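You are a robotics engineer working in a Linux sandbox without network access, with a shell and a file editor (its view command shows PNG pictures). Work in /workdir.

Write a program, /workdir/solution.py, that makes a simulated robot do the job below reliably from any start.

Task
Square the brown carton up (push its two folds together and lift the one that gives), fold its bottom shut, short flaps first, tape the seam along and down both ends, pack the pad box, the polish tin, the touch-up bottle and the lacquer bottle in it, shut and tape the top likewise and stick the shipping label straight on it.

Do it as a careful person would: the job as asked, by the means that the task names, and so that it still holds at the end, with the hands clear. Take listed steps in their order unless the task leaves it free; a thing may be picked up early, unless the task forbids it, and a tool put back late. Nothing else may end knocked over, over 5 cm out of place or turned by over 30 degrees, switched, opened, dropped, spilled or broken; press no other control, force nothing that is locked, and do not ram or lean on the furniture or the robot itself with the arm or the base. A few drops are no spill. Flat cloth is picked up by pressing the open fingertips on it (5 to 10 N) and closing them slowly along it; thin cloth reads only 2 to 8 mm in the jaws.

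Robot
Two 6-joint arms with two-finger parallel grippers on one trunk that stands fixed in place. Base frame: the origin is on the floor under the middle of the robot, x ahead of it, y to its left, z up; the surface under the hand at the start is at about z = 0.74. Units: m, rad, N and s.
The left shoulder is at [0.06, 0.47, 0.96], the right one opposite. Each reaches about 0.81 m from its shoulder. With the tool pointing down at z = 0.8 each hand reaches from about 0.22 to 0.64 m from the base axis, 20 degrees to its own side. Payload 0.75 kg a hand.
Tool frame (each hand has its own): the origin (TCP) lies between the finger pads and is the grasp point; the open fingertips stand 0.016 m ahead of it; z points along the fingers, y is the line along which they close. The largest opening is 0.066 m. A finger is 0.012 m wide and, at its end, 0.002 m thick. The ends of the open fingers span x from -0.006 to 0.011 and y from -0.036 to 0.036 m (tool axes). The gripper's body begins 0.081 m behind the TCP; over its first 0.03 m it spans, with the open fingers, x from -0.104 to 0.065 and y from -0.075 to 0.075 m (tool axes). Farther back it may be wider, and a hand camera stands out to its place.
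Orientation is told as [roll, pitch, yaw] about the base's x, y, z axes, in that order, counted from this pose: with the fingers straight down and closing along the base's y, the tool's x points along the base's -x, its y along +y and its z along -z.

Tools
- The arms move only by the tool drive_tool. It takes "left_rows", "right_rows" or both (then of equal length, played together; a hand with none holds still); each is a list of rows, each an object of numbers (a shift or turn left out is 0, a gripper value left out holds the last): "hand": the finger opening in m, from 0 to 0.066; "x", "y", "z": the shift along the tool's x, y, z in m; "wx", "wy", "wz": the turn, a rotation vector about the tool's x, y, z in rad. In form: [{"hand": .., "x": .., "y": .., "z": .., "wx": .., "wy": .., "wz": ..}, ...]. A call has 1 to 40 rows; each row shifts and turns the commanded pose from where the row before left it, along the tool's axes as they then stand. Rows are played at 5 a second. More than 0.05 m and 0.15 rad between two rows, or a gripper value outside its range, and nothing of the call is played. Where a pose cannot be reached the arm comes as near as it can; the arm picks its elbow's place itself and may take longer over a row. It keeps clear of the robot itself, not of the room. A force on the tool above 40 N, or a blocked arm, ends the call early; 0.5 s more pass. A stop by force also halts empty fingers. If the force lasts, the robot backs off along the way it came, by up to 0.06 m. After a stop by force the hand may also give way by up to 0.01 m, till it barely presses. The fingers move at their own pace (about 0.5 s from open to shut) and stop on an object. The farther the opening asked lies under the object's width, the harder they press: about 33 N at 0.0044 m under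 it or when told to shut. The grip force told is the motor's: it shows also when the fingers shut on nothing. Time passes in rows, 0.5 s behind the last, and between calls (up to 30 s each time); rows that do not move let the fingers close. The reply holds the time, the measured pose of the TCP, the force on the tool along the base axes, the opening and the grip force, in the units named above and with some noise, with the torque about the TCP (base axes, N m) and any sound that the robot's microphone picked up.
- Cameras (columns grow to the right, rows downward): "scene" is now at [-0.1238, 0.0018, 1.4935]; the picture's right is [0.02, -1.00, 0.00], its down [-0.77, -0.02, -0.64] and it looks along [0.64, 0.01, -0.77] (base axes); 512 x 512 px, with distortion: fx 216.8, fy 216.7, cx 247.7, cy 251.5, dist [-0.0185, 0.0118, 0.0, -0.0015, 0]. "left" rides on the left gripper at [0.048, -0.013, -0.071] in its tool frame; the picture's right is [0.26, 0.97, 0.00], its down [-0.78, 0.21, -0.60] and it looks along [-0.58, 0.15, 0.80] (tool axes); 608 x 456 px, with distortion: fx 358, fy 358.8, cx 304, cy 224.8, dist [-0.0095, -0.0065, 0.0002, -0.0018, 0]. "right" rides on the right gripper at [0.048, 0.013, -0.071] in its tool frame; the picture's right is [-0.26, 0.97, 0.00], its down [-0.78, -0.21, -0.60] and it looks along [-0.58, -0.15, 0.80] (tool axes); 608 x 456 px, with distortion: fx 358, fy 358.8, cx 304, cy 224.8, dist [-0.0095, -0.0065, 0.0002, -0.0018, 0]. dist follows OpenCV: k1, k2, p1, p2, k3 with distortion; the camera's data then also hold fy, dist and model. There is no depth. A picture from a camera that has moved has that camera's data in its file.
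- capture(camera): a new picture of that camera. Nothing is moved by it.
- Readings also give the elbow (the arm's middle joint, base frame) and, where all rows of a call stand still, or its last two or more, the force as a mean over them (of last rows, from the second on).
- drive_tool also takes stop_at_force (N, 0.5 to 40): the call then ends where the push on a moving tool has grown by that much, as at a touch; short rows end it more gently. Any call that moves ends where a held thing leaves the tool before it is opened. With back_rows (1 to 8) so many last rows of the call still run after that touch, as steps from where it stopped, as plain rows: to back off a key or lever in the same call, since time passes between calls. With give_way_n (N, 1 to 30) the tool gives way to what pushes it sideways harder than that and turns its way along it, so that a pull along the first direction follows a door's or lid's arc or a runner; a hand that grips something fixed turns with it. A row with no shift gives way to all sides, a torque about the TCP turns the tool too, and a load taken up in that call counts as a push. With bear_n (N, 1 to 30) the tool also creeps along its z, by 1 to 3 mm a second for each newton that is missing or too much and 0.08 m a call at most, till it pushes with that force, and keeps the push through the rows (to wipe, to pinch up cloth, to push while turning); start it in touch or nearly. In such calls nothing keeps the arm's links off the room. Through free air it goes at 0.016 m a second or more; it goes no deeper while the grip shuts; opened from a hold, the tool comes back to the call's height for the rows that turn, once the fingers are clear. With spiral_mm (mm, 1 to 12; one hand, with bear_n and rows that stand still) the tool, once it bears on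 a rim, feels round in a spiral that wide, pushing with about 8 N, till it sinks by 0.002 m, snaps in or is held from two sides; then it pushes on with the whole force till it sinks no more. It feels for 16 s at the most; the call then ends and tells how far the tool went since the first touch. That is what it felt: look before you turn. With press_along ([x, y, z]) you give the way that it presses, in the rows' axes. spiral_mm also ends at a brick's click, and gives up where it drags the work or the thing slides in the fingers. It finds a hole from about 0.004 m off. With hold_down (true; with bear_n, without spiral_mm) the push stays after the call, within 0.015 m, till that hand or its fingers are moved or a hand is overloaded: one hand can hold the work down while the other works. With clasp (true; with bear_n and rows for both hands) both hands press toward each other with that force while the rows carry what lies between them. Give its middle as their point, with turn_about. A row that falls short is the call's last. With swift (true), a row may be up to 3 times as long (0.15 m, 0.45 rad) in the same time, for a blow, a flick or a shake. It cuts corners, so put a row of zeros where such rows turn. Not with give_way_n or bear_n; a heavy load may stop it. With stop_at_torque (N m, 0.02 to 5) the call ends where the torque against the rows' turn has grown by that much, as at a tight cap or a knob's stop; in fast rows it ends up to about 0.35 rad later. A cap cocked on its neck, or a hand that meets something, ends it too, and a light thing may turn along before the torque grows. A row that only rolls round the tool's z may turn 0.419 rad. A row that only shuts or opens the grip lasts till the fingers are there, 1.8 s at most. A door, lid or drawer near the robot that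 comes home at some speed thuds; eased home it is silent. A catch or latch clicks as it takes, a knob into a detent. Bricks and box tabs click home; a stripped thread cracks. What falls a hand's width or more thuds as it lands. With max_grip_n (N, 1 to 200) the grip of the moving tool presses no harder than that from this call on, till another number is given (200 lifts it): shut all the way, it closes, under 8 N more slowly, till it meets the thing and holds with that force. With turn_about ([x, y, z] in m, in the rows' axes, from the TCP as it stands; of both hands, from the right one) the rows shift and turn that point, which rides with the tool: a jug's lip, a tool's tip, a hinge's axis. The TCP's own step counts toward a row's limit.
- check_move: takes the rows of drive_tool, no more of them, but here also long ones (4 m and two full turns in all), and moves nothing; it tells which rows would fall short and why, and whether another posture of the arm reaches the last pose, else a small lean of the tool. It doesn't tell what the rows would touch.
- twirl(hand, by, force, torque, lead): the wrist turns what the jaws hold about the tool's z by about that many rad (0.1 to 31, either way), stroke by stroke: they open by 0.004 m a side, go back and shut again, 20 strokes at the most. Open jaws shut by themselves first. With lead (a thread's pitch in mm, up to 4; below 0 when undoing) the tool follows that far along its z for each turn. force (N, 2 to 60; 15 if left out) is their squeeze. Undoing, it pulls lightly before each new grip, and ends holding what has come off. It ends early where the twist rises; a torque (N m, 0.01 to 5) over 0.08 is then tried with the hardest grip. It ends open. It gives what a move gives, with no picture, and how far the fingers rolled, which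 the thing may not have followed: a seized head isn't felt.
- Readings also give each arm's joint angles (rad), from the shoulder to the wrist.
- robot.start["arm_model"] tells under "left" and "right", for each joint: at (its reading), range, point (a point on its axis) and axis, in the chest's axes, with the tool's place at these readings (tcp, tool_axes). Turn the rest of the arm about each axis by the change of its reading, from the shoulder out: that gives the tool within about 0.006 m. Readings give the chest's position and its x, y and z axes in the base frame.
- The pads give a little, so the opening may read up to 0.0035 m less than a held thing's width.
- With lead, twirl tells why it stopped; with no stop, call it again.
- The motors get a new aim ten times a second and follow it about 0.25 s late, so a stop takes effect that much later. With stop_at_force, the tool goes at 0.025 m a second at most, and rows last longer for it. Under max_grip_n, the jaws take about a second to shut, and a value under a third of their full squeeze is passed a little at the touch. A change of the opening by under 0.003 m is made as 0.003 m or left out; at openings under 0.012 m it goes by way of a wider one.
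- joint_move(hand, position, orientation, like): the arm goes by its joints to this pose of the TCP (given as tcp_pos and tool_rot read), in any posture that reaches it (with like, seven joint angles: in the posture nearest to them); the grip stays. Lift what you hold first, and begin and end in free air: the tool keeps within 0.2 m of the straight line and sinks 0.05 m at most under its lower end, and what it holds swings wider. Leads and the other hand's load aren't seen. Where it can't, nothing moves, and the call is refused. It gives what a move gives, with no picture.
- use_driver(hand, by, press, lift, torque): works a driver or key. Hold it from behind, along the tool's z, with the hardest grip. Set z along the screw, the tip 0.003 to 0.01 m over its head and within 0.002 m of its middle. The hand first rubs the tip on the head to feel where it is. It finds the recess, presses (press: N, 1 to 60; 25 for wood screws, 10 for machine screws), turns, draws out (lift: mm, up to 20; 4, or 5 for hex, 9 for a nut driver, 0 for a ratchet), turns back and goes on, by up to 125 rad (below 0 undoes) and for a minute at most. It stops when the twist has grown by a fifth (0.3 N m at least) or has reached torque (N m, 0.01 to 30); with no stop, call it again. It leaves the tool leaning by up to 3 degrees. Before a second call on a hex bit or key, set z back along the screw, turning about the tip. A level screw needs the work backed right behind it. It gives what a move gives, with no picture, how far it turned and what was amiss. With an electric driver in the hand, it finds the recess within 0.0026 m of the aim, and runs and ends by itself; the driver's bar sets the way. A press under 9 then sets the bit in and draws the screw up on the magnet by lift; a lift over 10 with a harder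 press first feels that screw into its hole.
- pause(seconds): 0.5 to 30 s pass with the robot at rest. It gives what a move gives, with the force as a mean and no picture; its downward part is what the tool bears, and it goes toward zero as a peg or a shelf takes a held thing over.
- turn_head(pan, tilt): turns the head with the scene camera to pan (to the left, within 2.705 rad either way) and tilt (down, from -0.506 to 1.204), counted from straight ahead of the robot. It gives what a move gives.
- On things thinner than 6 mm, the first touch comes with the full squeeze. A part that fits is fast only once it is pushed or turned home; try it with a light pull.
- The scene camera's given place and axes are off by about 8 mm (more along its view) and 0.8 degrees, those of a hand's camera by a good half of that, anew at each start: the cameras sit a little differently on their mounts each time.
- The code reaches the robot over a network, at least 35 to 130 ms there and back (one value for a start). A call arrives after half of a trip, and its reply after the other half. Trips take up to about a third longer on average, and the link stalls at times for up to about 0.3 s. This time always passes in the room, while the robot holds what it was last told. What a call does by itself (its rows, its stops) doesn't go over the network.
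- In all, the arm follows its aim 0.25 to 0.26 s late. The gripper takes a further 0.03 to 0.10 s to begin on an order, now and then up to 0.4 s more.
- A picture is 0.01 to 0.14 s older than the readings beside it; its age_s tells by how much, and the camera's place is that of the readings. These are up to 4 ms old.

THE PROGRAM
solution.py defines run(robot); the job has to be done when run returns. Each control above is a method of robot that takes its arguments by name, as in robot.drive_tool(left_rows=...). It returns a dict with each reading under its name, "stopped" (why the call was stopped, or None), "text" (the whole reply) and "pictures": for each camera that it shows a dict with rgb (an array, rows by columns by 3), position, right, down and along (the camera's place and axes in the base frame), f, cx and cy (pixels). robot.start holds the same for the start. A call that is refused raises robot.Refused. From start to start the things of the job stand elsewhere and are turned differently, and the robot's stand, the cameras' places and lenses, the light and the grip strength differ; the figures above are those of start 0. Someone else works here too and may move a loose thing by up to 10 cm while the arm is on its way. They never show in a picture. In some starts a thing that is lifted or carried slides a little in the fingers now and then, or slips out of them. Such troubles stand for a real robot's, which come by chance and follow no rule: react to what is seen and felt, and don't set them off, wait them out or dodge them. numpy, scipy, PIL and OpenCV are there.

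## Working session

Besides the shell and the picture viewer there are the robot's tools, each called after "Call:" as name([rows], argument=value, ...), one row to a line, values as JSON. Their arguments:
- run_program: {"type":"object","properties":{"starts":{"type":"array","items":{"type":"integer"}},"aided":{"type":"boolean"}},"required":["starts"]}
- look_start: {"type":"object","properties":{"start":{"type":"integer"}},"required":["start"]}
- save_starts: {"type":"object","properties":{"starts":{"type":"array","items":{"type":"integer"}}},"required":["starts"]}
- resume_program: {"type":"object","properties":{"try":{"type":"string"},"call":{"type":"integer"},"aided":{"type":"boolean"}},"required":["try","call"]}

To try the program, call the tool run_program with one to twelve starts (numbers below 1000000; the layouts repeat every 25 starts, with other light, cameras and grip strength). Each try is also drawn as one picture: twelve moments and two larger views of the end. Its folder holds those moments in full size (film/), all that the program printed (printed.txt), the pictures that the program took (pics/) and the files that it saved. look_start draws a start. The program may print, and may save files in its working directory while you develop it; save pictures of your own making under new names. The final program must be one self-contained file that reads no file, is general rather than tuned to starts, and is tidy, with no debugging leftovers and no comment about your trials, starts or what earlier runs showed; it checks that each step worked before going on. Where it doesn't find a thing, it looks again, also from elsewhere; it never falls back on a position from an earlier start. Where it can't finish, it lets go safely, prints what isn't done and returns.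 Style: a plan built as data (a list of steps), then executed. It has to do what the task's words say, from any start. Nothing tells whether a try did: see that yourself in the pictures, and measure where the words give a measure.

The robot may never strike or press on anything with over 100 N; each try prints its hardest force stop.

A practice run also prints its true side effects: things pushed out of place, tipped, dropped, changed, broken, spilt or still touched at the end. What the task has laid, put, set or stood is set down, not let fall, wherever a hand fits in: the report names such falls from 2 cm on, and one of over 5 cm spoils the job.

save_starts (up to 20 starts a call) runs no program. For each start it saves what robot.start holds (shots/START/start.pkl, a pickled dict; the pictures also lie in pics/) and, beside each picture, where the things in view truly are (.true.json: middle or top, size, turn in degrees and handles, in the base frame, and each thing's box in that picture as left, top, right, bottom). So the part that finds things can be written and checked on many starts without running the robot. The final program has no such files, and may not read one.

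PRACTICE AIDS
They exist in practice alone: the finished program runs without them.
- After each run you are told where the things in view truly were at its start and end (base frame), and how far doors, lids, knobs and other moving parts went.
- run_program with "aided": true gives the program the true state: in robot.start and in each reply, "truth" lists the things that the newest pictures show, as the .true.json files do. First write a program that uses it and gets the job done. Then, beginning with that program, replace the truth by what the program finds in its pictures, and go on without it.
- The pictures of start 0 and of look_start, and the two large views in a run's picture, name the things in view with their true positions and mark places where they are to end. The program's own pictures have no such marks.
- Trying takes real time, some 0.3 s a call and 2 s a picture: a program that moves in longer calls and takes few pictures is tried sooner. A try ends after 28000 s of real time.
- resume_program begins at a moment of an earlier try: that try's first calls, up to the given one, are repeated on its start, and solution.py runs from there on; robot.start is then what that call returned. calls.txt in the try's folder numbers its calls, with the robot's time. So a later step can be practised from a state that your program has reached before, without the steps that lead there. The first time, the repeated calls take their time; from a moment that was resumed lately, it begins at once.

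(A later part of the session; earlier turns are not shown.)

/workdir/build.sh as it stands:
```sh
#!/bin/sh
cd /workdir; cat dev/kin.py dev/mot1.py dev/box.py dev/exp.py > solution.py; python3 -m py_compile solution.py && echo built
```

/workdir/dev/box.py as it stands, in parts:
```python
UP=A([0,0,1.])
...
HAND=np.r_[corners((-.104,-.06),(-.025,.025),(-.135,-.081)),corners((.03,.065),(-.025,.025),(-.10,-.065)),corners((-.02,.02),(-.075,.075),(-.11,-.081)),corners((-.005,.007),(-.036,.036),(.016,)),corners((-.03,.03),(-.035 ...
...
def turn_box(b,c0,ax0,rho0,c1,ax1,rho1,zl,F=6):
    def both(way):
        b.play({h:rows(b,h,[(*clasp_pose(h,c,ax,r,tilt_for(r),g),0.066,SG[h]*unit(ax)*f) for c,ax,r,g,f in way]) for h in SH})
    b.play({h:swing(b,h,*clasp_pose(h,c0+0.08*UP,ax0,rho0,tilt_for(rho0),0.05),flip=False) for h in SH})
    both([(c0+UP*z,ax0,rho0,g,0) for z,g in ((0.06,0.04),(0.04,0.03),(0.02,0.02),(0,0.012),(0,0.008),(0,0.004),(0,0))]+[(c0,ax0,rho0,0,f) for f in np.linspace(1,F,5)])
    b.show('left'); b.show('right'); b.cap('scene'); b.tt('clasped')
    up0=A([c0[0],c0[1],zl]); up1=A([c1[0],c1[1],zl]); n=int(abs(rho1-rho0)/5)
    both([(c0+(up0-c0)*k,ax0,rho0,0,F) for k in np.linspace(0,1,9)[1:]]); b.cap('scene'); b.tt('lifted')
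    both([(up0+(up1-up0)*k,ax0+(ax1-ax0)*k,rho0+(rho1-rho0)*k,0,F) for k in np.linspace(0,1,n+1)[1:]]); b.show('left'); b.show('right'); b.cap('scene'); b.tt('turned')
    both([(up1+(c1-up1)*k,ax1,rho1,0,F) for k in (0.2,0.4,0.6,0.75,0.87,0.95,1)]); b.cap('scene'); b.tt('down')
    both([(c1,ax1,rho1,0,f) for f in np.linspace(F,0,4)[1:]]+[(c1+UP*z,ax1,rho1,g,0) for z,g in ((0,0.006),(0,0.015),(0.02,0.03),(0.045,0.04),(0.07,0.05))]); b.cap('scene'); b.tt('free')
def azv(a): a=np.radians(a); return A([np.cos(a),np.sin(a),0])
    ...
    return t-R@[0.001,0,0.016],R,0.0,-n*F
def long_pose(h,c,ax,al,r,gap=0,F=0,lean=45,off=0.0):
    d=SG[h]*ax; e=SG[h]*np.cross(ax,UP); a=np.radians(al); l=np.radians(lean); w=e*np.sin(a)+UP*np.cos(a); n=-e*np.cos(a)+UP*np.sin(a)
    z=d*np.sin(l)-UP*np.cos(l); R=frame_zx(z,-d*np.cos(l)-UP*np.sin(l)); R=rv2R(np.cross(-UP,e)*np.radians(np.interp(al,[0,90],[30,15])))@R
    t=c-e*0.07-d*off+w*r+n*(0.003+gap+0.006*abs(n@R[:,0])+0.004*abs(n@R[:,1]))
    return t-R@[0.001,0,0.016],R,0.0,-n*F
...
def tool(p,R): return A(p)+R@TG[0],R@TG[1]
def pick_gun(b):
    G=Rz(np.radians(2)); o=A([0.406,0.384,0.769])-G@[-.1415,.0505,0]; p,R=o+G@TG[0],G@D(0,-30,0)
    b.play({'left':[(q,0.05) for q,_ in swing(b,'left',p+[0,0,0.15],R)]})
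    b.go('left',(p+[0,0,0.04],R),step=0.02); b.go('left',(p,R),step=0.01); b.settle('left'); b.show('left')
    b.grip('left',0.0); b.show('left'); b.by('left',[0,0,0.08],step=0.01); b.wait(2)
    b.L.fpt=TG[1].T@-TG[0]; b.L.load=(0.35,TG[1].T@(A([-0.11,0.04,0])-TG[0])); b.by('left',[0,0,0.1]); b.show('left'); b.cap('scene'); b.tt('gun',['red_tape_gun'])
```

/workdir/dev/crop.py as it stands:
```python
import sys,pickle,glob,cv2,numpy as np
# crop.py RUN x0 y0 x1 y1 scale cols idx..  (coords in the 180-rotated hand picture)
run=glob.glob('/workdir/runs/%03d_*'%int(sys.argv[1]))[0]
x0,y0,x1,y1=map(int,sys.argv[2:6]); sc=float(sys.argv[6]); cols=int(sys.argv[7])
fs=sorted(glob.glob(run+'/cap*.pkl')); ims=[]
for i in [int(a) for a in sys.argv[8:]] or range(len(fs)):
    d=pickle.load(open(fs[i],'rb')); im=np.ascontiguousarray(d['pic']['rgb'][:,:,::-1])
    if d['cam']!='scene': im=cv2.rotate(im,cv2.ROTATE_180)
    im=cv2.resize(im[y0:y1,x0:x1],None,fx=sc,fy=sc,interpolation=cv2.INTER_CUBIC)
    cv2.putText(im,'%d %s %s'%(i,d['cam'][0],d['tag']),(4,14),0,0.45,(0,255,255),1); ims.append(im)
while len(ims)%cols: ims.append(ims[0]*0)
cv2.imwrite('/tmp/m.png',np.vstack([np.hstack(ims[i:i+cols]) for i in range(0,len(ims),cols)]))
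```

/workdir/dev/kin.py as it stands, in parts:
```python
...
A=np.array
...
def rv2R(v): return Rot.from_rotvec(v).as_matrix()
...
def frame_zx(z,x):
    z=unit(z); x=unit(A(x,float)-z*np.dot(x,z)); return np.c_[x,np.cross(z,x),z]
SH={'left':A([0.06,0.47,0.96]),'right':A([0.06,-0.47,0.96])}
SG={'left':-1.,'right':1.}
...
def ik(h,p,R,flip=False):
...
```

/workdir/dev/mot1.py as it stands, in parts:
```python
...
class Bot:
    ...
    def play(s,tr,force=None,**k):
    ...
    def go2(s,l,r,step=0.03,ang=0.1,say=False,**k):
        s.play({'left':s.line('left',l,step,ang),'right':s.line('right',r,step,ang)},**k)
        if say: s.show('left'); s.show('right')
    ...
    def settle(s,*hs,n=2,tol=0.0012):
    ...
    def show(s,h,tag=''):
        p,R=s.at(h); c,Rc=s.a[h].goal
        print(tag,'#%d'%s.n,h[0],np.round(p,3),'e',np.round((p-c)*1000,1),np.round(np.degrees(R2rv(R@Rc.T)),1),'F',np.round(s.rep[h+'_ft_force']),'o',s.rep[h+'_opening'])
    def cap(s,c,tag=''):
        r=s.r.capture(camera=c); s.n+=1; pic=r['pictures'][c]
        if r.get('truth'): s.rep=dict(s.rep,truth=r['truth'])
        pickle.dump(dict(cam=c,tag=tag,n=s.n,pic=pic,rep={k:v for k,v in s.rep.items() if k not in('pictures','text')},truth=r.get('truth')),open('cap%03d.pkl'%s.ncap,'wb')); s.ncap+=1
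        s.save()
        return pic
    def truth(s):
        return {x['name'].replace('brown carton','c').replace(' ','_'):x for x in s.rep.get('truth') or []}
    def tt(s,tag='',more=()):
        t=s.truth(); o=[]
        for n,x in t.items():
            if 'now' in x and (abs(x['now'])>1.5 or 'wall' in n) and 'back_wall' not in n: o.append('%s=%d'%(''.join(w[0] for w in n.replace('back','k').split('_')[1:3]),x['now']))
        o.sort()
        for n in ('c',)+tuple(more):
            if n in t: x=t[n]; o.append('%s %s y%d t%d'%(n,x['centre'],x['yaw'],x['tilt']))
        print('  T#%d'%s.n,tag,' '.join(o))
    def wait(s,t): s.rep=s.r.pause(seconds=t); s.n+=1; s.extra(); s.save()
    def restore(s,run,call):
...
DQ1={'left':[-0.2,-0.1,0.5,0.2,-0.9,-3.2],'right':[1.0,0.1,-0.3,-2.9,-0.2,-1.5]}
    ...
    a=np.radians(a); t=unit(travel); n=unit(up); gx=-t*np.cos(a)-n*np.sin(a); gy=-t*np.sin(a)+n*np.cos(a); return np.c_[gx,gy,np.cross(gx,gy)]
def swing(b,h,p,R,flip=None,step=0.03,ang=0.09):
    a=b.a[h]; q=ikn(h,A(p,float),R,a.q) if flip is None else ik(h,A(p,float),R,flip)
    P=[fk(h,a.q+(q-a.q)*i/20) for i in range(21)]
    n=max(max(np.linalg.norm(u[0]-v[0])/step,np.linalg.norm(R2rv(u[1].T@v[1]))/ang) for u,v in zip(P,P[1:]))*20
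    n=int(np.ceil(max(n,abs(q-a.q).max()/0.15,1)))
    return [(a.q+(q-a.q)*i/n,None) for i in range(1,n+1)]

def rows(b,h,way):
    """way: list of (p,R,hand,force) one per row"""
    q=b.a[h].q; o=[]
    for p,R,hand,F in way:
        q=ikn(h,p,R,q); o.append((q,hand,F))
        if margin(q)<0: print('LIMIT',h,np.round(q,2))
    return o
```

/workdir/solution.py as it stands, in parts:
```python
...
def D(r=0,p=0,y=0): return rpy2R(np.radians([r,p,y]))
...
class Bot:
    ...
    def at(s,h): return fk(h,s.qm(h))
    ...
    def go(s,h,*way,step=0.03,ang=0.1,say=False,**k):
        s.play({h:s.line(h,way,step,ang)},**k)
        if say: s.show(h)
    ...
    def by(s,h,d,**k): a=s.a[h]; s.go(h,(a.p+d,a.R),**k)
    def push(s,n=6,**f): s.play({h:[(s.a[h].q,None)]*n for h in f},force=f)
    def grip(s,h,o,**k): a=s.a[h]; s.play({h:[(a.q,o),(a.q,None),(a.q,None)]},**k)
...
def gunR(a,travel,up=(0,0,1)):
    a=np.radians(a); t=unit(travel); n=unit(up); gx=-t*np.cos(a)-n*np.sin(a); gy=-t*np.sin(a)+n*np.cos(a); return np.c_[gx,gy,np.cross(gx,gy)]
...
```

View /tmp/m.png

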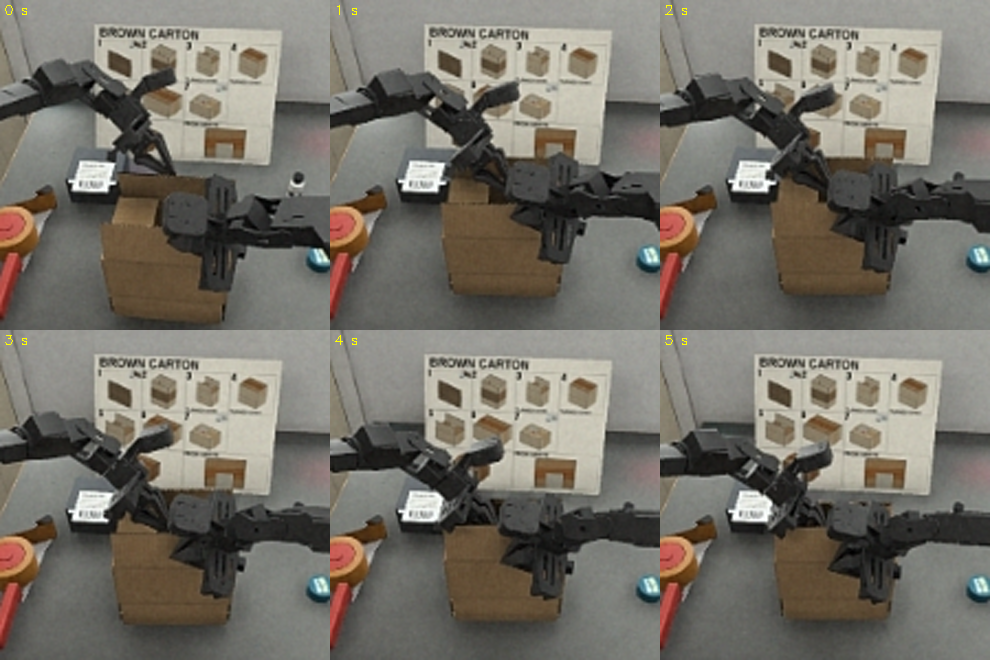

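```bash
cd /workdir
python3 - <<'EOF'
s=open('/workdir/dev/box.py').read()
a=s.index("def long_pose"); e=s.index("TG=")
s=s[:a]+'''def long_pose(h,c,ax,al,r,gap=0,F=0,lean=20,o=0.05):
    d=SG[h]*ax; e=SG[h]*np.cross(ax,UP); a=np.radians(al); l=np.radians(lean); w=e*np.sin(a)+UP*np.cos(a); n=-e*np.cos(a)+UP*np.sin(a)
    z=d*np.sin(l)-UP*np.cos(l); R=frame_zx(z,-d*np.cos(l)-UP*np.sin(l)); R=rv2R(np.cross(-UP,e)*np.radians(np.interp(al,[0,90],[32,15])))@R
    t=c-e*0.07+w*r+n*(0.003+gap+0.006*abs(n@R[:,0]))
    return t-R@[0.001,np.sign(e@R[:,1])*(o/2+0.002),0.016],R,o,-n*F
'''+s[e:]
open('/workdir/dev/box.py','w').write(s)
EOF
cat > /tmp/k.py <<'EOF'
exec(open('/workdir/dev/kin.py').read()); exec(open('/workdir/dev/box.py').read())
c=A([.3595,.052,.9115]); ax=azv(89)
for a in (0,45,90):
    for h in SH:
        p,R,_,_=long_pose(h,c,ax,a,0.05); q=ik(h,p,R); print(a,h,np.round(p,3),None if q is None else np.round(np.degrees(q)),np.round(np.linalg.norm(p-R[:,2]*L3-SH[h]),3), 'tips z',np.round((p+HAND[24:28]@R.T)[:,[0,2]],3).tolist())
EOF
python3 /tmp/k.py
```

```text
0 left [0.465 0.055 0.96 ] None 0.634 tips z [[0.427, 0.968], [0.488, 0.93], [0.425, 0.965], [0.486, 0.926]]
0 right [0.254 0.049 0.96 ] [ 78.  24.  84. -34.  50.   1.] 0.489 tips z [[0.292, 0.968], [0.231, 0.93], [0.294, 0.965], [0.233, 0.926]]
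45 left [0.429 0.055 0.954] [ 38.  49.  39.  30.  97. -46.] 0.588 tips z [[0.39, 0.956], [0.456, 0.927], [0.389, 0.952], [0.455, 0.923]]
45 right [0.29  0.049 0.954] [ 71.  26.  78. -19.  50. -13.] 0.505 tips z [[0.329, 0.956], [0.263, 0.927], [0.33, 0.952], [0.264, 0.923]]
90 left [0.41  0.056 0.924] [ 41.  38.  62.  25.  79. -52.] 0.549 tips z [[0.371, 0.921], [0.441, 0.902], [0.37, 0.917], [0.44, 0.898]]
90 right [0.309 0.048 0.924] [ 66.  31.  75.  -7.  50. -22.] 0.514 tips z [[0.348, 0.921], [0.278, 0.902], [0.349, 0.917], [0.279, 0.898]]
```

```bash
cd /workdir; cat > dev/exp.py <<'EOF'
def run(robot):
    b=Bot(robot,DQ1); b.restore('041',86)
    b.go2([(b.L.p+[0,0.12,0.0],b.L.R)],[(b.Rt.p+[0,-0.12,0.0],b.Rt.R)])
    turn_box(b,A([.3595,.052,.865]),azv(89),15,A([.32,.08,.865]),azv(90),15,0.875,F=5)
    t=b.truth()['c']; ax=azv(t['yaw']+180); c=A(t['centre'])+np.cross(ax,UP)*0.0715; c[2]=0.9115; print(c)
    b.go2([(b.L.p+[0,0,0.1],b.L.R)],[(b.Rt.p+[0,0,0.1],b.Rt.R)])
    def both(way): b.play({h:rows(b,h,[long_pose(h,c,ax,*w) for w in way]) for h in SH})
    b.play({h:swing(b,h,*long_pose(h,c+0.04*UP+SG[h]*-ax*0.06,ax,0,0.05,0.012)[:2]) for h in SH}); b.go2([long_pose('left',c,ax,0,0.05,0.012)[:3]],[long_pose('right',c,ax,0,0.05,0.012)[:3]],step=0.02); b.cap('scene'); b.tt('ready')
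    both([(0,0.05,0.005),(0,0.05,0)])
    for a0,a1 in ((5,15),(20,30),(35,45),(50,60),(65,75),(80,90)):
        both([(a,0.05,0,min(a/3,6)) for a in range(a0,a1+1,5)]); b.show('left'); b.show('right'); b.tt(a1)
        if a1<90: b.settle('left','right',n=1,tol=0.003)
        b.cap('scene'); b.tt(a1)
    b.wait(10); b.tt('held'); print(b.L.trim,b.Rt.trim);  b.L.trim[:]=0; b.Rt.trim[:]=0
    both([(a,0.05,g,f) for a,g,f in ((85,0.001,4),(80,0.002,3),(70,0.004,2),(60,0.006,0),(50,0.008,0),(45,0.02,0),(45,0.04,0))]); b.cap('scene'); b.tt('off')
    b.go2([(b.L.p+[0,0.1,0.06],b.L.R)],[(b.Rt.p+[0,-0.1,0.06],b.Rt.R)])
    pick_gun(b)
EOF
./build.sh
```

```text
built
```

Call:
resume_program(try="041_start1", call=86, aided=true)

```text
start 1: the program crashed; ended at 341 s after 6 calls; force stops 0; side effects: parcel right is still touched; parcel left is still touched; picture: runs/045_start1/film.png
truly, at the start (base frame, m): brown carton middle [0.363, 0.145, 0.742], turned -90.0 degrees; pad box middle [0.604, 0.056, 0.754], turned 46.0 degrees; brown carton inside top [0.318, 0.145, 0.813], turned -90.0 degrees; polish tin middle [0.437, -0.235, 0.753], turned 12.0 degrees; touch-up bottle middle [0.598, -0.302, 0.777], turned -30.0 degrees; lacquer bottle middle [0.612, -0.198, 0.777], turned -174.0 degrees; shipping label middle [0.576, 0.24, 0.815], turned -90.0 degrees; brown carton back wall middle [0.363, 0.005, 0.751], turned to 178.0 degrees (shut 90.0, open 0.0); brown carton back bottom flap middle [0.277, 0.005, 0.751], turned to 0.0 degrees (shut 90.0, open 0.0); brown carton left bottom flap middle [0.28, 0.175, 0.748], turned to 0.0 degrees (shut 90.0, open 0.0); brown carton back top flap middle [0.449, 0.005, 0.751], turned to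 0.0 degrees (shut 90.0, open 0.0); brown carton left wall middle [0.363, 0.175, 0.748], turned to 2.0 degrees (shut 90.0, open 0.0); brown carton front bottom flap middle [0.277, 0.145, 0.742], turned to 0.0 degrees (shut 90.0, open 0.0); brown carton left top flap middle [0.445, 0.175, 0.748], turned to 0.0 degrees (shut 90.0, open 0.0); brown carton front top flap middle [0.449, 0.145, 0.742], turned to 0.0 degrees (shut 90.0, open 0.0); red tape gun middle [0.406, 0.384, 0.769], turned 2.0 degrees
truly, at the end (base frame, m): brown carton middle [0.287, 0.053, 0.871], turned -91.0 degrees; pad box middle [0.604, 0.056, 0.754], turned 46.0 degrees; brown carton inside top [0.359, 0.051, 0.916], turned -91.0 degrees; polish tin middle [0.437, -0.235, 0.753], turned 12.0 degrees; touch-up bottle middle [0.598, -0.302, 0.777], turned -30.0 degrees; lacquer bottle middle [0.612, -0.198, 0.777], turned -174.0 degrees; shipping label middle [0.576, 0.24, 0.815], turned -90.0 degrees; brown carton right wall middle [0.357, -0.05, 0.87], turned to 90.0 degrees (shut 90.0, open 0.0); brown carton left wall middle [0.361, 0.154, 0.872], turned to 90.0 degrees (shut 90.0, open 0.0); brown carton left bottom flap middle [0.361, 0.118, 0.921], turned to 85.5 degrees (shut 90.0, open 0.0); brown carton right bottom flap middle [0.358, -0.015, 0.921], turned to 84.1 degrees (shut 90.0, open 0.0); brown carton right top flap middle [0.357, -0.049, 0.787], turned to -0.0 degrees (shut 90.0, open 0.0); brown carton back wall middle [0.431, 0.051, 0.871], turned to 90.0 degrees (shut 90.0, open 0.0); brown carton back bottom flap middle [0.43, 0.05, 0.957], turned to 1.1 degrees (shut 90.0, open 0.0); brown carton front bottom flap middle [0.287, 0.052, 0.957], turned to -0.6 degrees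 (shut 90.0, open 0.0); brown carton front top flap middle [0.288, 0.054, 0.785], turned to 0.5 degrees (shut 90.0, open 0.0)
truly, parts that move: brown carton back wall turns from 90 (shut) to 0 (open) degrees: 178 at the start, 90 to 178 on the way, 90 at the end; brown carton back bottom flap turns from 90 (shut) to 0 (open) degrees: 0 at the start, 0 to 1.1 on the way, 1.1 at the end; brown carton left bottom flap turns from 90 (shut) to 0 (open) degrees: 0 at the start, 0 to 85.6 on the way, 85.5 at the end; brown carton back top flap turns from 90 (shut) to 0 (open) degrees: 0 at the start, 0 to 0 on the way, 0 at the end; brown carton left wall turns from 90 (shut) to 0 (open) degrees: 2 at the start, 2 to 90 on the way, 90 at the end; brown carton front bottom flap turns from 90 (shut) to 0 (open) degrees: 0 at the start, -0.6 to 0 on the way, -0.6 at the end; brown carton left top flap turns from 90 (shut) to 0 (open) degrees: 0 at the start, 0 to 0 on the way, 0 at the end; brown carton front top flap turns from 90 (shut) to 0 (open) degrees: 0 at the start, 0 to 0.5 on the way, 0.5 at the end
 #89 l [0.364 0.172 0.867] e [ 2.   0.8 -0.9] [ 0.4 -0.1  0.3] F [-4. 10.  4.] o 0.0658
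 #89 r [ 0.36  -0.069  0.866] e [ 1.4 -1.8 -1.8] [-0.2  0.1 -0.6] F [ -6. -12.   4.] o 0.066
  T#90 clasped lb=85 lw=89 rb=84 rw=89 c [0.289, 0.053, 0.861] y-91 t90
  T#92 lifted lb=85 lw=90 rb=84 rw=90 c [0.288, 0.053, 0.871] y-91 t90
Traceback (most recent call last):
  File "solution.py", line 237, in run
    turn_box(b,A([.3595,.052,.865]),azv(89),15,A([.32,.08,.865]),azv(90),15,0.875,F=5)
    ~~~~~~~~^^^^^^^^^^^^^^^^^^^^^^^^^^^^^^^^^^^^^^^^^^^^^^^^^^^^^^^^^^^^^^^^^^^^^^^^^^
  File "solution.py", line 209, in turn_box
    both([(up0+(up1-up0)*k,ax0+(ax1-ax0)*k,rho0+(rho1-rho0)*k,0,F) for k in np.linspace(0,1,n+1)[1:]]); b.show('left'); b.show('right'); b.cap('scene'); b.tt('turned')
    ~~~~^^^^^^^^^^^^^^^^^^^^^^^^^^^^^^^^^^^^^^^^^^^^^^^^^^^^^^^^^^^^^^^^^^^^^^^^^^^^^^^^^^^^^^^^^^^^^^
  File "solution.py", line 203, in both
    b.play({h:rows(b,h,[(*clasp_pose(h,c,ax,r,tilt_for(r),g),0.066,SG[h]*unit(ax)*f) for c,ax,r,g,f in way]) for h in SH})
    ~~~~~~^^^^^^^^^^^^^^^^^^^^^^^^^^^^^^^^^^^^^^^^^^^^^^^^^^^^^^^^^^^^^^^^^^^^^^^^^^^^^^^^^^^^^^^^^^^^^^^^^^^^^^^^^^^^^^^^
  File "solution.py", line 98, in play
    for j,(q,hand,*ff) in enumerate(v+[(v[-1][0],None)]*(n-len(v))):
                                        ~^^^^
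IndexError: list index out of range
```

```bash
cd /workdir; sed -i 's/n=int(abs(rho1-rho0)\/5)/n=max(int(abs(rho1-rho0)\/5),8)/' dev/box.py; ./build.sh
```

```text
built
```

Call:
resume_program(try="041_start1", call=86, aided=true)

```text
start 1: the program ran to its end; ended at 400 s after 46 calls; force stops 1, the hardest at 50 N; side effects: parcel front bottom is still touched; parcel gun is still touched; picture: runs/046_start1/film.png
truly, at the start (base frame, m): brown carton middle [0.363, 0.145, 0.742], turned -90.0 degrees; pad box middle [0.604, 0.056, 0.754], turned 46.0 degrees; brown carton inside top [0.318, 0.145, 0.813], turned -90.0 degrees; polish tin middle [0.437, -0.235, 0.753], turned 12.0 degrees; touch-up bottle middle [0.598, -0.302, 0.777], turned -30.0 degrees; lacquer bottle middle [0.612, -0.198, 0.777], turned -174.0 degrees; shipping label middle [0.576, 0.24, 0.815], turned -90.0 degrees; brown carton back wall middle [0.363, 0.005, 0.751], turned to 178.0 degrees (shut 90.0, open 0.0); brown carton back bottom flap middle [0.277, 0.005, 0.751], turned to 0.0 degrees (shut 90.0, open 0.0); brown carton left bottom flap middle [0.28, 0.175, 0.748], turned to 0.0 degrees (shut 90.0, open 0.0); brown carton back top flap middle [0.449, 0.005, 0.751], turned to 0.0 degrees (shut 90.0, open 0.0); brown carton left wall middle [0.363, 0.175, 0.748], turned to 2.0 degrees (shut 90.0, open 0.0); brown carton front bottom flap middle [0.277, 0.145, 0.742], turned to 0.0 degrees (shut 90.0, open 0.0); brown carton left top flap middle [0.445, 0.175, 0.748], turned to 0.0 degrees (shut 90.0, open 0.0); brown carton front top flap middle [0.449, 0.145, 0.742], turned to 0.0 degrees (shut 90.0, open 0.0); red tape gun middle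 [0.406, 0.384, 0.769], turned 2.0 degrees
truly, at the end (base frame, m): brown carton middle [0.224, 0.024, 0.806], turned -93.0 degrees; pad box middle [0.604, 0.056, 0.754], turned 46.0 degrees; brown carton inside top [0.225, 0.024, 0.89], turned -93.0 degrees; polish tin middle [0.437, -0.235, 0.753], turned 12.0 degrees; touch-up bottle middle [0.598, -0.302, 0.777], turned -30.0 degrees; lacquer bottle middle [0.612, -0.198, 0.777], turned -174.0 degrees; shipping label middle [0.576, 0.24, 0.815], turned -90.0 degrees; brown carton front bottom flap middle [0.151, 0.027, 0.852], turned to -1.6 degrees (shut 90.0, open 0.0); brown carton right bottom flap middle [0.212, -0.047, 0.898], turned to 73.5 degrees (shut 90.0, open 0.0); red tape gun middle [0.408, 0.391, 0.947], turned 2.0 degrees; brown carton back bottom flap middle [0.229, 0.017, 0.974], turned to -0.8 degrees (shut 90.0, open 0.0); brown carton left bottom flap middle [0.223, 0.087, 0.892], turned to 84.8 degrees (shut 90.0, open 0.0); brown carton right wall middle [0.258, -0.083, 0.866], turned to 87.2 degrees (shut 90.0, open 0.0); brown carton back wall middle [0.301, 0.013, 0.926], turned to 92.8 degrees (shut 90.0, open 0.0); brown carton left wall middle [0.267, 0.12, 0.866], turned to 87.2 degrees (shut 90.0, open 0.0); brown carton front top flap middle [0.297, 0.02, 0.76], turned to 1.4 degrees (shut 90.0, open 0.0)
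truly, parts that move: brown carton back wall turns from 90 (shut) to 0 (open) degrees: 178 at the start, 90.3 to 178 on the way, 92.8 at the end; brown carton back bottom flap turns from 90 (shut) to 0 (open) degrees: 0 at the start, -0.8 to 1.1 on the way, -0.8 at the end; brown carton left bottom flap turns from 90 (shut) to 0 (open) degrees: 0 at the start, 0 to 85.6 on the way, 84.8 at the end; brown carton back top flap turns from 90 (shut) to 0 (open) degrees: 0 at the start, 0 to 0.6 on the way, 0.6 at the end; brown carton left wall turns from 90 (shut) to 0 (open) degrees: 2 at the start, 2 to 89.8 on the way, 87.2 at the end; brown carton front bottom flap turns from 90 (shut) to 0 (open) degrees: 0 at the start, -3.6 to 0 on the way, -1.6 at the end; brown carton left top flap turns from 90 (shut) to 0 (open) degrees: 0 at the start, 0 to 0 on the way, 0 at the end; brown carton front top flap turns from 90 (shut) to 0 (open) degrees: 0 at the start, 0 to 2 on the way, 1.4 at the end
ow 2: joint 6 at its end (1 is at the shoulder); short by 0.003 m and 0.017 rad)
 #113 l [0.387 0.09  0.949] e [5.5 5.1 3.2] [ 0.3  1.  -0.2] F [ 16. -12.  -0.] o 0.0499
 #113 r [0.234 0.076 0.95 ] e [-27.5   0.2   4. ] [ 2.7 -8.6 -1.1] F [ 2. 14.  0.] o 0.0499
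  T#113 60 lb=85 lw=89 rb=83 rw=89 c [0.197, 0.074, 0.855] y-83 t70
   > 114 right hand out of reach, approached as far as the arm can: row 1 (row 1: joint 6 at its end (1 is at the shoulder); short by 0.017 m and 0.105 rad)
  T#115 60 lb=85 lw=89 rb=83 rw=89 c [0.196, 0.074, 0.854] y-83 t70
 #116 l [0.38  0.092 0.936] e [4.8 7.7 0.4] [ 0.2 -0.2  0.2] F [ 14. -11.  -1.] o 0.0499
 #116 r [0.235 0.078 0.945] e [-33.1   2.4   8.9] [  5.9 -10.6   0.3] F [ 2. 16. -2.] o 0.0499
  T#116 75 lb=85 lw=89 rb=83 rw=89 c [0.197, 0.074, 0.855] y-83 t70
   > 117 right hand out of reach, approached as far as the arm can: row 1 (row 1: joint 6 at its end (1 is at the shoulder); short by 0.019 m and 0.122 rad)
  T#118 75 lb=85 lw=89 rb=83 rw=89 c [0.197, 0.074, 0.855] y-83 t70
 #119 l [0.377 0.097 0.933] e [ 5.7 12.1  8.9] [-0.5 -0.9  0. ] F [ 13. -10.  -2.] o 0.0499
 #119 r [0.237 0.081 0.948] e [-34.7   5.4  23.8] [  9.5 -13.1   1.6] F [ 3. 16.  1.] o 0.0499
  T#119 90 lb=85 lw=89 rb=83 rw=89 c [0.198, 0.074, 0.855] y-83 t71
  T#120 90 lb=85 lw=89 rb=83 rw=89 c [0.198, 0.074, 0.855] y-83 t71
  T#121 held lb=85 lw=89 rb=83 rw=89 c [0.197, 0.073, 0.855] y-82 t71
[ 0.04009932 -0.07642879  0.14242562 -0.02552773 -0.14571845 -0.00741866] [-0.37696898  0.19646628 -0.51356011  1.03885123  0.3490525  -1.02299802]
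   > 122 right hand out of reach, approached as far as the arm can: row 6 (row 6: the arm would meet the robot's body; short by 0.007 m and 0.052 rad)
  T#123 off fb=-3 ft=2 lb=85 lw=87 rb=85 rw=87 c [0.228, 0.063, 0.804] y-95 t30
   > 127 left hand out of reach, approached as far as the arm can: row 3 (row 3: joint 6 at its end (1 is at the shoulder); short by 0.011 m and 0.017 rad)
   > 127 stopped in row 4 (left hand): the force on the tool passed its limit at 50 N (the readings are from after the stop); the commanded pose is now the measured one
 #127 l [0.347 0.372 0.758] e [0. 0. 0.] [0. 0. 0.] F [-5.  2.  4.] o 0.0497
 #128 l [0.347 0.372 0.758] e [ 0.1 -0.2  0.2] [-0.5  0.2  0.3] F [0. 1. 1.] o 0.0216
 #131 l [0.349 0.373 0.934] e [ 1.6  1.3 -3.3] [-0.2 -0.2  0. ] F [  2.  -2. -12.] o 0.0216
  T#132 gun fb=-1 lb=84 lw=87 rb=73 rw=87 c [0.224, 0.024, 0.806] y-93 t33 red_tape_gun [0.408, 0.391, 0.947] y1 t1
```

```bash
cd /workdir; head -24 runs/046_start1/printed.txt | cut -c1-200; python3 dev/crop.py 046 130 130 340 340 1.5 3 4 5 6
```

```text
 #89 l [0.365 0.172 0.867] e [ 2.3  0.8 -0.9] [ 0.4 -0.1  0.4] F [-2.  9.  3.] o 0.0658
 #89 r [ 0.36  -0.069  0.866] e [ 1.5 -1.8 -1.8] [-0.2  0.  -0.4] F [ -9. -14.   8.] o 0.066
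  T#90 clasped lb=85 lw=89 rb=84 rw=89 c [0.29, 0.053, 0.861] y-91 t90
  T#92 lifted lb=85 lw=89 rb=84 rw=89 c [0.288, 0.053, 0.871] y-91 t90
 #93 l [0.321 0.2   0.877] e [-0.1  0.1 -0.6] [ 0.3 -0.1 -0.4] F [  6.   3. -10.] o 0.0658
 #93 r [ 0.324 -0.042  0.875] e [ 3.3 -2.2 -2.3] [-0.1 -0.2 -0.7] F [  7.  -2. -11.] o 0.0658
  T#94 turned lb=85 lw=87 rb=84 rw=87 c [0.25, 0.08, 0.871] y-88 t90
  T#96 down lb=85 lw=88 rb=84 rw=88 c [0.249, 0.081, 0.862] y-89 t90
  T#98 free lb=85 lw=89 rb=84 rw=89 c [0.25, 0.08, 0.861] y-90 t90
[0.3215 0.08   0.9115]
LIMIT right [ 1.47  0.3   1.54  2.54 -0.94 -3.07]
LIMIT right [ 1.47  0.36  1.49  2.53 -0.94 -3.07]
LIMIT right [ 1.47  0.41  1.43  2.53 -0.94 -3.06]
LIMIT right [ 1.48  0.47  1.37  2.53 -0.94 -3.06]
  T#102 ready lb=85 lw=89 rb=83 rw=89 c [0.188, 0.073, 0.851] y-83 t65
LIMIT right [ 1.46  0.48  1.36  2.54 -0.94 -3.08]
LIMIT right [ 1.45  0.48  1.36  2.54 -0.93 -3.09]
LIMIT right [ 1.44  0.48  1.35  2.57 -0.93 -3.11]
LIMIT right [ 1.42  0.48  1.34  2.6  -0.93 -3.14]
   > 104 right hand out of reach, approached as far as the arm can: row 2 (row 2: joint 6 at its end (1 is at the shoulder); short by 0.013 m and 0.017 rad)
 #104 l [0.41  0.079 0.964] e [-4.3 -6.   2.6] [ 0.1  1.1 -1.4] F [ 17. -13.   1.] o 0.0499
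 #104 r [0.226 0.074 0.959] e [-3.  -1.6 -2.5] [ 0.5 -2.5 -0.8] F [ -2. -12.   0.] o 0.0499
  T#104 15 lb=85 lw=89 rb=83 rw=89 c [0.196, 0.074, 0.854] y-83 t69
   > 105 right hand out of reach, approached as far as the arm can: row 1 (row 1: joint 6 at its end (1 is at the shoulder); short by 0.005 m and 0.052 rad)
```

View /tmp/m.png

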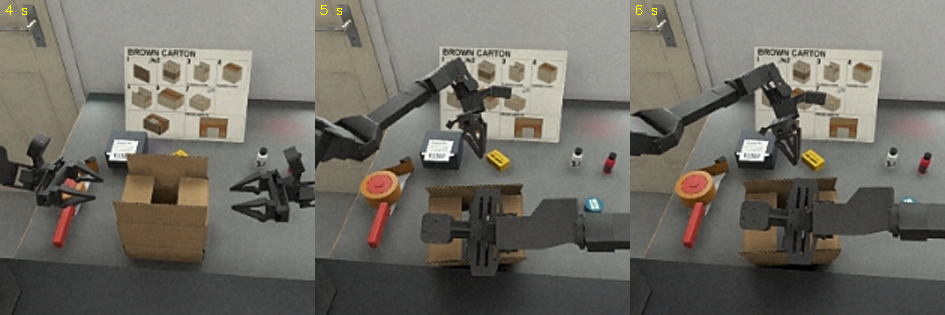

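```bash
cd /workdir
sed -i 's/^def swing(b,h,p,R,flip=None/def swing(b,h,p,R,flip=False/' dev/mot1.py
python3 - <<'EOF'
s=open('/workdir/dev/exp.py').read().split('\n')
s[1]="    b=Bot(robot,DQ1); b.restore('046',98); c=A([.3215,.08,.9115]); ax=azv(90)"
del s[2:5]
s[2]="    b.go2([(b.L.p+[0,0,0.15],b.L.R)],[(b.Rt.p+[0,0,0.15],b.Rt.R)])"
s[4]=s[4].replace("c+0.04*UP+SG[h]*-ax*0.06","c+0.09*UP+SG[h]*-ax*0.08")
s[4]=s[4].replace("b.go2([long_pose('left',c,ax,0,0.05,0.012)[:3]],[long_pose('right',c,ax,0,0.05,0.012)[:3]],step=0.02)","b.go2(*[[long_pose(h,c+0.035*UP+SG[h]*-ax*0.03,ax,0,0.05,0.016)[:3],long_pose(h,c,ax,0,0.05,0.012)[:3]] for h in SH],step=0.02)")
open('/workdir/dev/exp.py','w').write('\n'.join(s))
EOF
./build.sh; cat dev/exp.py | head -6
```

```text
built
def run(robot):
    b=Bot(robot,DQ1); b.restore('046',98); c=A([.3215,.08,.9115]); ax=azv(90)
    b.go2([(b.L.p+[0,0,0.15],b.L.R)],[(b.Rt.p+[0,0,0.15],b.Rt.R)])
    def both(way): b.play({h:rows(b,h,[long_pose(h,c,ax,*w) for w in way]) for h in SH})
    b.play({h:swing(b,h,*long_pose(h,c+0.09*UP+SG[h]*-ax*0.08,ax,0,0.05,0.012)[:2]) for h in SH}); b.go2(*[[long_pose(h,c+0.035*UP+SG[h]*-ax*0.03,ax,0,0.05,0.016)[:3],long_pose(h,c,ax,0,0.05,0.012)[:3]] for h in SH],step=0.02); b.cap('scene'); b.tt('ready')
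    both([(0,0.05,0.005),(0,0.05,0)])
```

Call:
resume_program(try="046_start1", call=98, aided=true)

```text
start 1: the program ran to its end; ended at 407 s after 36 calls; force stops 0; side effects: parcel gun is still touched; picture: runs/047_start1/film.png
truly, at the start (base frame, m): brown carton middle [0.363, 0.145, 0.742], turned -90.0 degrees; pad box middle [0.604, 0.056, 0.754], turned 46.0 degrees; brown carton inside top [0.318, 0.145, 0.813], turned -90.0 degrees; polish tin middle [0.437, -0.235, 0.753], turned 12.0 degrees; touch-up bottle middle [0.598, -0.302, 0.777], turned -30.0 degrees; lacquer bottle middle [0.612, -0.198, 0.777], turned -174.0 degrees; shipping label middle [0.576, 0.24, 0.815], turned -90.0 degrees; brown carton back wall middle [0.363, 0.005, 0.751], turned to 178.0 degrees (shut 90.0, open 0.0); brown carton back bottom flap middle [0.277, 0.005, 0.751], turned to 0.0 degrees (shut 90.0, open 0.0); brown carton left bottom flap middle [0.28, 0.175, 0.748], turned to 0.0 degrees (shut 90.0, open 0.0); brown carton back top flap middle [0.449, 0.005, 0.751], turned to 0.0 degrees (shut 90.0, open 0.0); brown carton left wall middle [0.363, 0.175, 0.748], turned to 2.0 degrees (shut 90.0, open 0.0); brown carton front bottom flap middle [0.277, 0.145, 0.742], turned to 0.0 degrees (shut 90.0, open 0.0); brown carton left top flap middle [0.445, 0.175, 0.748], turned to 0.0 degrees (shut 90.0, open 0.0); brown carton front top flap middle [0.449, 0.145, 0.742], turned to 0.0 degrees (shut 90.0, open 0.0); red tape gun middle [0.406, 0.384, 0.769], turned 2.0 degrees
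truly, at the end (base frame, m): brown carton middle [0.256, 0.079, 0.861], turned -87.0 degrees; pad box middle [0.604, 0.056, 0.754], turned 46.0 degrees; brown carton inside top [0.328, 0.083, 0.906], turned -87.0 degrees; polish tin middle [0.437, -0.235, 0.753], turned 12.0 degrees; lacquer bottle middle [0.612, -0.198, 0.777], turned -174.0 degrees; shipping label middle [0.576, 0.24, 0.815], turned -90.0 degrees; red tape gun middle [0.407, 0.386, 0.943], turned 3.0 degrees; brown carton front bottom flap middle [0.285, 0.081, 0.934], turned to 52.9 degrees (shut 90.0, open 0.0); brown carton right bottom flap middle [0.331, 0.016, 0.91], turned to 86.7 degrees (shut 90.0, open 0.0); brown carton left wall middle [0.324, 0.184, 0.861], turned to 89.4 degrees (shut 90.0, open 0.0); brown carton right wall middle [0.333, -0.02, 0.861], turned to 89.4 degrees (shut 90.0, open 0.0); brown carton back bottom flap middle [0.375, 0.083, 0.938], turned to 44.6 degrees (shut 90.0, open 0.0); brown carton left bottom flap middle [0.325, 0.148, 0.91], turned to 87.4 degrees (shut 90.0, open 0.0); brown carton back wall middle [0.4, 0.084, 0.861], turned to 90.6 degrees (shut 90.0, open 0.0); brown carton right top flap middle [0.332, -0.02, 0.779], turned to -0.0 degrees (shut 90.0, open 0.0); brown carton front top flap middle [0.257, 0.079, 0.775], turned to 0.6 degrees (shut 90.0, open 0.0)
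truly, parts that move: brown carton back wall turns from 90 (shut) to 0 (open) degrees: 178 at the start, 90.3 to 178 on the way, 90.6 at the end; brown carton back bottom flap turns from 90 (shut) to 0 (open) degrees: 0 at the start, 0 to 77.1 on the way, 44.6 at the end; brown carton left bottom flap turns from 90 (shut) to 0 (open) degrees: 0 at the start, 0 to 90 on the way, 87.4 at the end; brown carton back top flap turns from 90 (shut) to 0 (open) degrees: 0 at the start, 0 to 5.8 on the way, 2 at the end; brown carton left wall turns from 90 (shut) to 0 (open) degrees: 2 at the start, 2 to 89.8 on the way, 89.4 at the end; brown carton front bottom flap turns from 90 (shut) to 0 (open) degrees: 0 at the start, -0.6 to 90.3 on the way, 52.9 at the end; brown carton left top flap turns from 90 (shut) to 0 (open) degrees: 0 at the start, 0 to 0 on the way, 0 at the end; brown carton front top flap turns from 90 (shut) to 0 (open) degrees: 0 at the start, -2.1 to 1.4 on the way, 0.6 at the end
88 c [0.249, 0.081, 0.861] y-87 t90
 #107 l [0.406 0.089 0.96 ] e [4.  4.1 1.1] [-0.1 -0.2  0.6] F [ 23. -10.   3.] o 0.049
 #107 r [0.237 0.076 0.958] e [-4.2  0.6 -1.2] [-0.3  0.3  0.5] F [-12. -15.   0.] o 0.049
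  T#107 30 fb=27 kb=27 lb=85 lw=89 rb=84 rw=89 c [0.249, 0.081, 0.861] y-87 t90
  T#109 30 fb=29 kb=34 lb=85 lw=89 rb=85 rw=89 c [0.252, 0.081, 0.861] y-88 t90
 #110 l [0.393 0.087 0.952] e [ 2.1  2.3 -2. ] [ 0.1 -0.3  0.1] F [ 22. -11.   2.] o 0.0487
 #110 r [0.25  0.077 0.954] e [-2.9  1.  -0.1] [ 0.1  0.1 -0. ] F [-12. -15.   2.] o 0.0492
  T#110 45 fb=42 kb=48 lb=86 lw=89 rb=86 rw=89 c [0.252, 0.081, 0.861] y-88 t90
  T#112 45 fb=43 kb=49 kt=1 lb=86 lw=89 rb=86 rw=89 c [0.253, 0.081, 0.861] y-88 t90
 #113 l [0.376 0.082 0.945] e [-5.8 -2.3 -0.5] [ 0.3  0.2 -0.4] F [ 18. -10.   3.] o 0.0492
 #113 r [0.261 0.077 0.945] e [-1.   1.4 -0.7] [-0.  -0.1  0.3] F [-12. -17.   1.] o 0.0492
  T#113 60 fb=59 kb=66 kt=2 lb=87 lw=89 rb=88 rw=89 c [0.254, 0.081, 0.861] y-88 t90
  T#115 60 fb=59 kb=68 kt=4 lb=87 lw=89 rb=88 rw=89 c [0.258, 0.08, 0.861] y-88 t90
 #116 l [0.374 0.082 0.941] e [-0.8 -2.7  5. ] [-0.6 -0.4  0.1] F [ 15. -10.   6.] o 0.0494
 #116 r [0.269 0.076 0.937] e [0.5 0.3 1.3] [ 0.2 -0.3  0.6] F [ -9. -11.   4.] o 0.0497
  T#116 75 fb=73 kb=72 kt=3 lb=88 lw=89 rb=88 rw=89 c [0.257, 0.08, 0.861] y-88 t90
  T#118 75 fb=74 kb=73 kt=3 lb=88 lw=89 rb=88 rw=89 c [0.257, 0.079, 0.861] y-88 t90
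 #119 l [0.374 0.082 0.938] e [ 2.8 -2.4 14. ] [-1.3 -1.1 -0. ] F [ 8. -3. 16.] o 0.0494
 #119 r [0.274 0.075 0.926] e [ 2.6 -0.   1.6] [ 0.1 -0.1 -0.2] F [ -8. -13.   7.] o 0.0499
  T#119 90 fb=90 ft=-1 kb=76 kt=5 lb=89 lw=89 rb=89 rw=89 c [0.26, 0.079, 0.861] y-88 t90
  T#120 90 fb=90 ft=-2 kb=76 kt=5 lb=90 lw=89 rb=90 rw=89 c [0.26, 0.079, 0.861] y-88 t90
  T#121 held fb=90 ft=-2 kb=77 kt=5 lb=90 lw=89 rb=90 rw=89 c [0.26, 0.079, 0.861] y-88 t90
[ 0.00795371  0.01495017 -0.00253865  0.0048633   0.0036192  -0.00475926] [-0.02094436  0.00295    -0.01095661 -0.00244514  0.00953867  0.00715611]
  T#123 off fb=52 kb=44 kt=2 lb=87 lw=89 rb=86 rw=89 c [0.256, 0.079, 0.861] y-87 t90
 #129 l [0.362 0.365 0.767] e [1.  1.7 1.1] [ 0.1 -0.3 -0.1] F [ 4. -4. -7.] o 0.0499
 #130 l [0.362 0.365 0.767] e [0.9 1.7 1.1] [-0.  -0.3 -0.2] F [ 5. -4. -0.] o 0.0216
 #133 l [0.363 0.367 0.942] e [ 1.6  3.7 -3.6] [ 0.7 -0.   0.7] F [  2.  -1. -13.] o 0.0216
  T#134 gun fb=52 kb=44 lb=87 lw=89 rb=86 rw=89 c [0.256, 0.079, 0.861] y-87 t90 red_tape_gun [0.407, 0.386, 0.943] y3 t3
```

```bash
cd /workdir
cat >> dev/box.py <<'EOF'
def hold_pose(p,d,lean,F=0):
    l=np.radians(lean); R=frame_zx(d*np.sin(l)-UP*np.cos(l),-d*np.cos(l)-UP*np.sin(l))
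    return A(p)-R@[0.008,0,0.016],R,0.066,-UP*F
EOF
cat > dev/exp.py <<'EOF'
def run(robot):
    b=Bot(robot,DQ1); b.restore('047',134); c=A([.328,.082,.9145]); t=azv(93)
    b.grip('left',0.0,max_grip_n=12); b.wait(2); b.grip('left',0.0,max_grip_n=200); b.cap('scene'); b.tt('seated',['red_tape_gun'])
    hp=c-t*0.075
    b.play({'right':[(q,0.066) for q,_ in swing(b,'right',*hold_pose(hp+0.07*UP,t,45)[:2])]})
    b.play({'right':rows(b,'right',[hold_pose(hp+z*UP,t,45,np.interp(z,[0,0.04],[20,0])) for z in np.linspace(0.06,0,13)])}); b.show('right'); b.cap('scene'); b.tt('held')
    def g(s,dz,a): return tool(c+t*s+UP*(0.012+dz),gunR(a,t))
    def st(tag):
        p,R=b.at('left'); print(tag,'roller',np.round(p+R@b.L.fpt,4),end=' '); b.show('left'); b.cap('right',tag); b.cap('scene',tag); b.tt(tag,['red_tape_gun'])
    b.by('left',[0,0,0.15])
    b.play({'left':swing(b,'left',*g(0.15,0.06,55))}); b.go('left',g(-0.02,0.03,55)); st('above')
    b.go('left',g(-0.02,-0.002,55),step=0.005); b.push(left=[0,0,-8]); st('pressed')
    b.go('left',g(0.03,-0.002,55),step=0.005); st('0.03')
    b.go('left',g(0.08,-0.002,55),step=0.005); st('0.08')
EOF
./build.sh
cat > /tmp/k.py <<'EOF'
exec(open('/workdir/solution.py').read())
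c=A([.328,.082,.9145]); t=azv(93)
def g(s,dz,a): return tool(c+t*s+UP*(0.012+dz),gunR(a,t))
for w in ((0.15,0.06,55),(0.08,0,55),(-0.02,0,55),(-0.1,0,55),(-0.1,0,80),(0.115,-0.05,35)):
    q=ik('left',*g(*w)); print(w,None if q is None else np.round(np.degrees(q)))
print(np.degrees(ik('left',[0.363,0.367,1.09],D(0,-30,2))))
EOF
python3 /tmp/k.py
```

```text
built
(0.15, 0.06, 55) [  43.  -43.  125.  -26.   44. -107.]
(0.08, 0, 55) [ 57. -31. 130. -51.  40. -74.]
(-0.02, 0, 55) [ 67. -13. 115. -59.  46. -61.]
(-0.1, 0, 55) [ 72.   1. 100. -59.  50. -60.]
(-0.1, 0, 80) [ 76.  27.  55. -49.  80. -95.]
(0.115, -0.05, 35) [ 24. -43. 160. 137.   9. 102.]
[ 27.65503442 -24.63922974 113.63730146 -15.81308116  65.20958349
  33.01895908]
```

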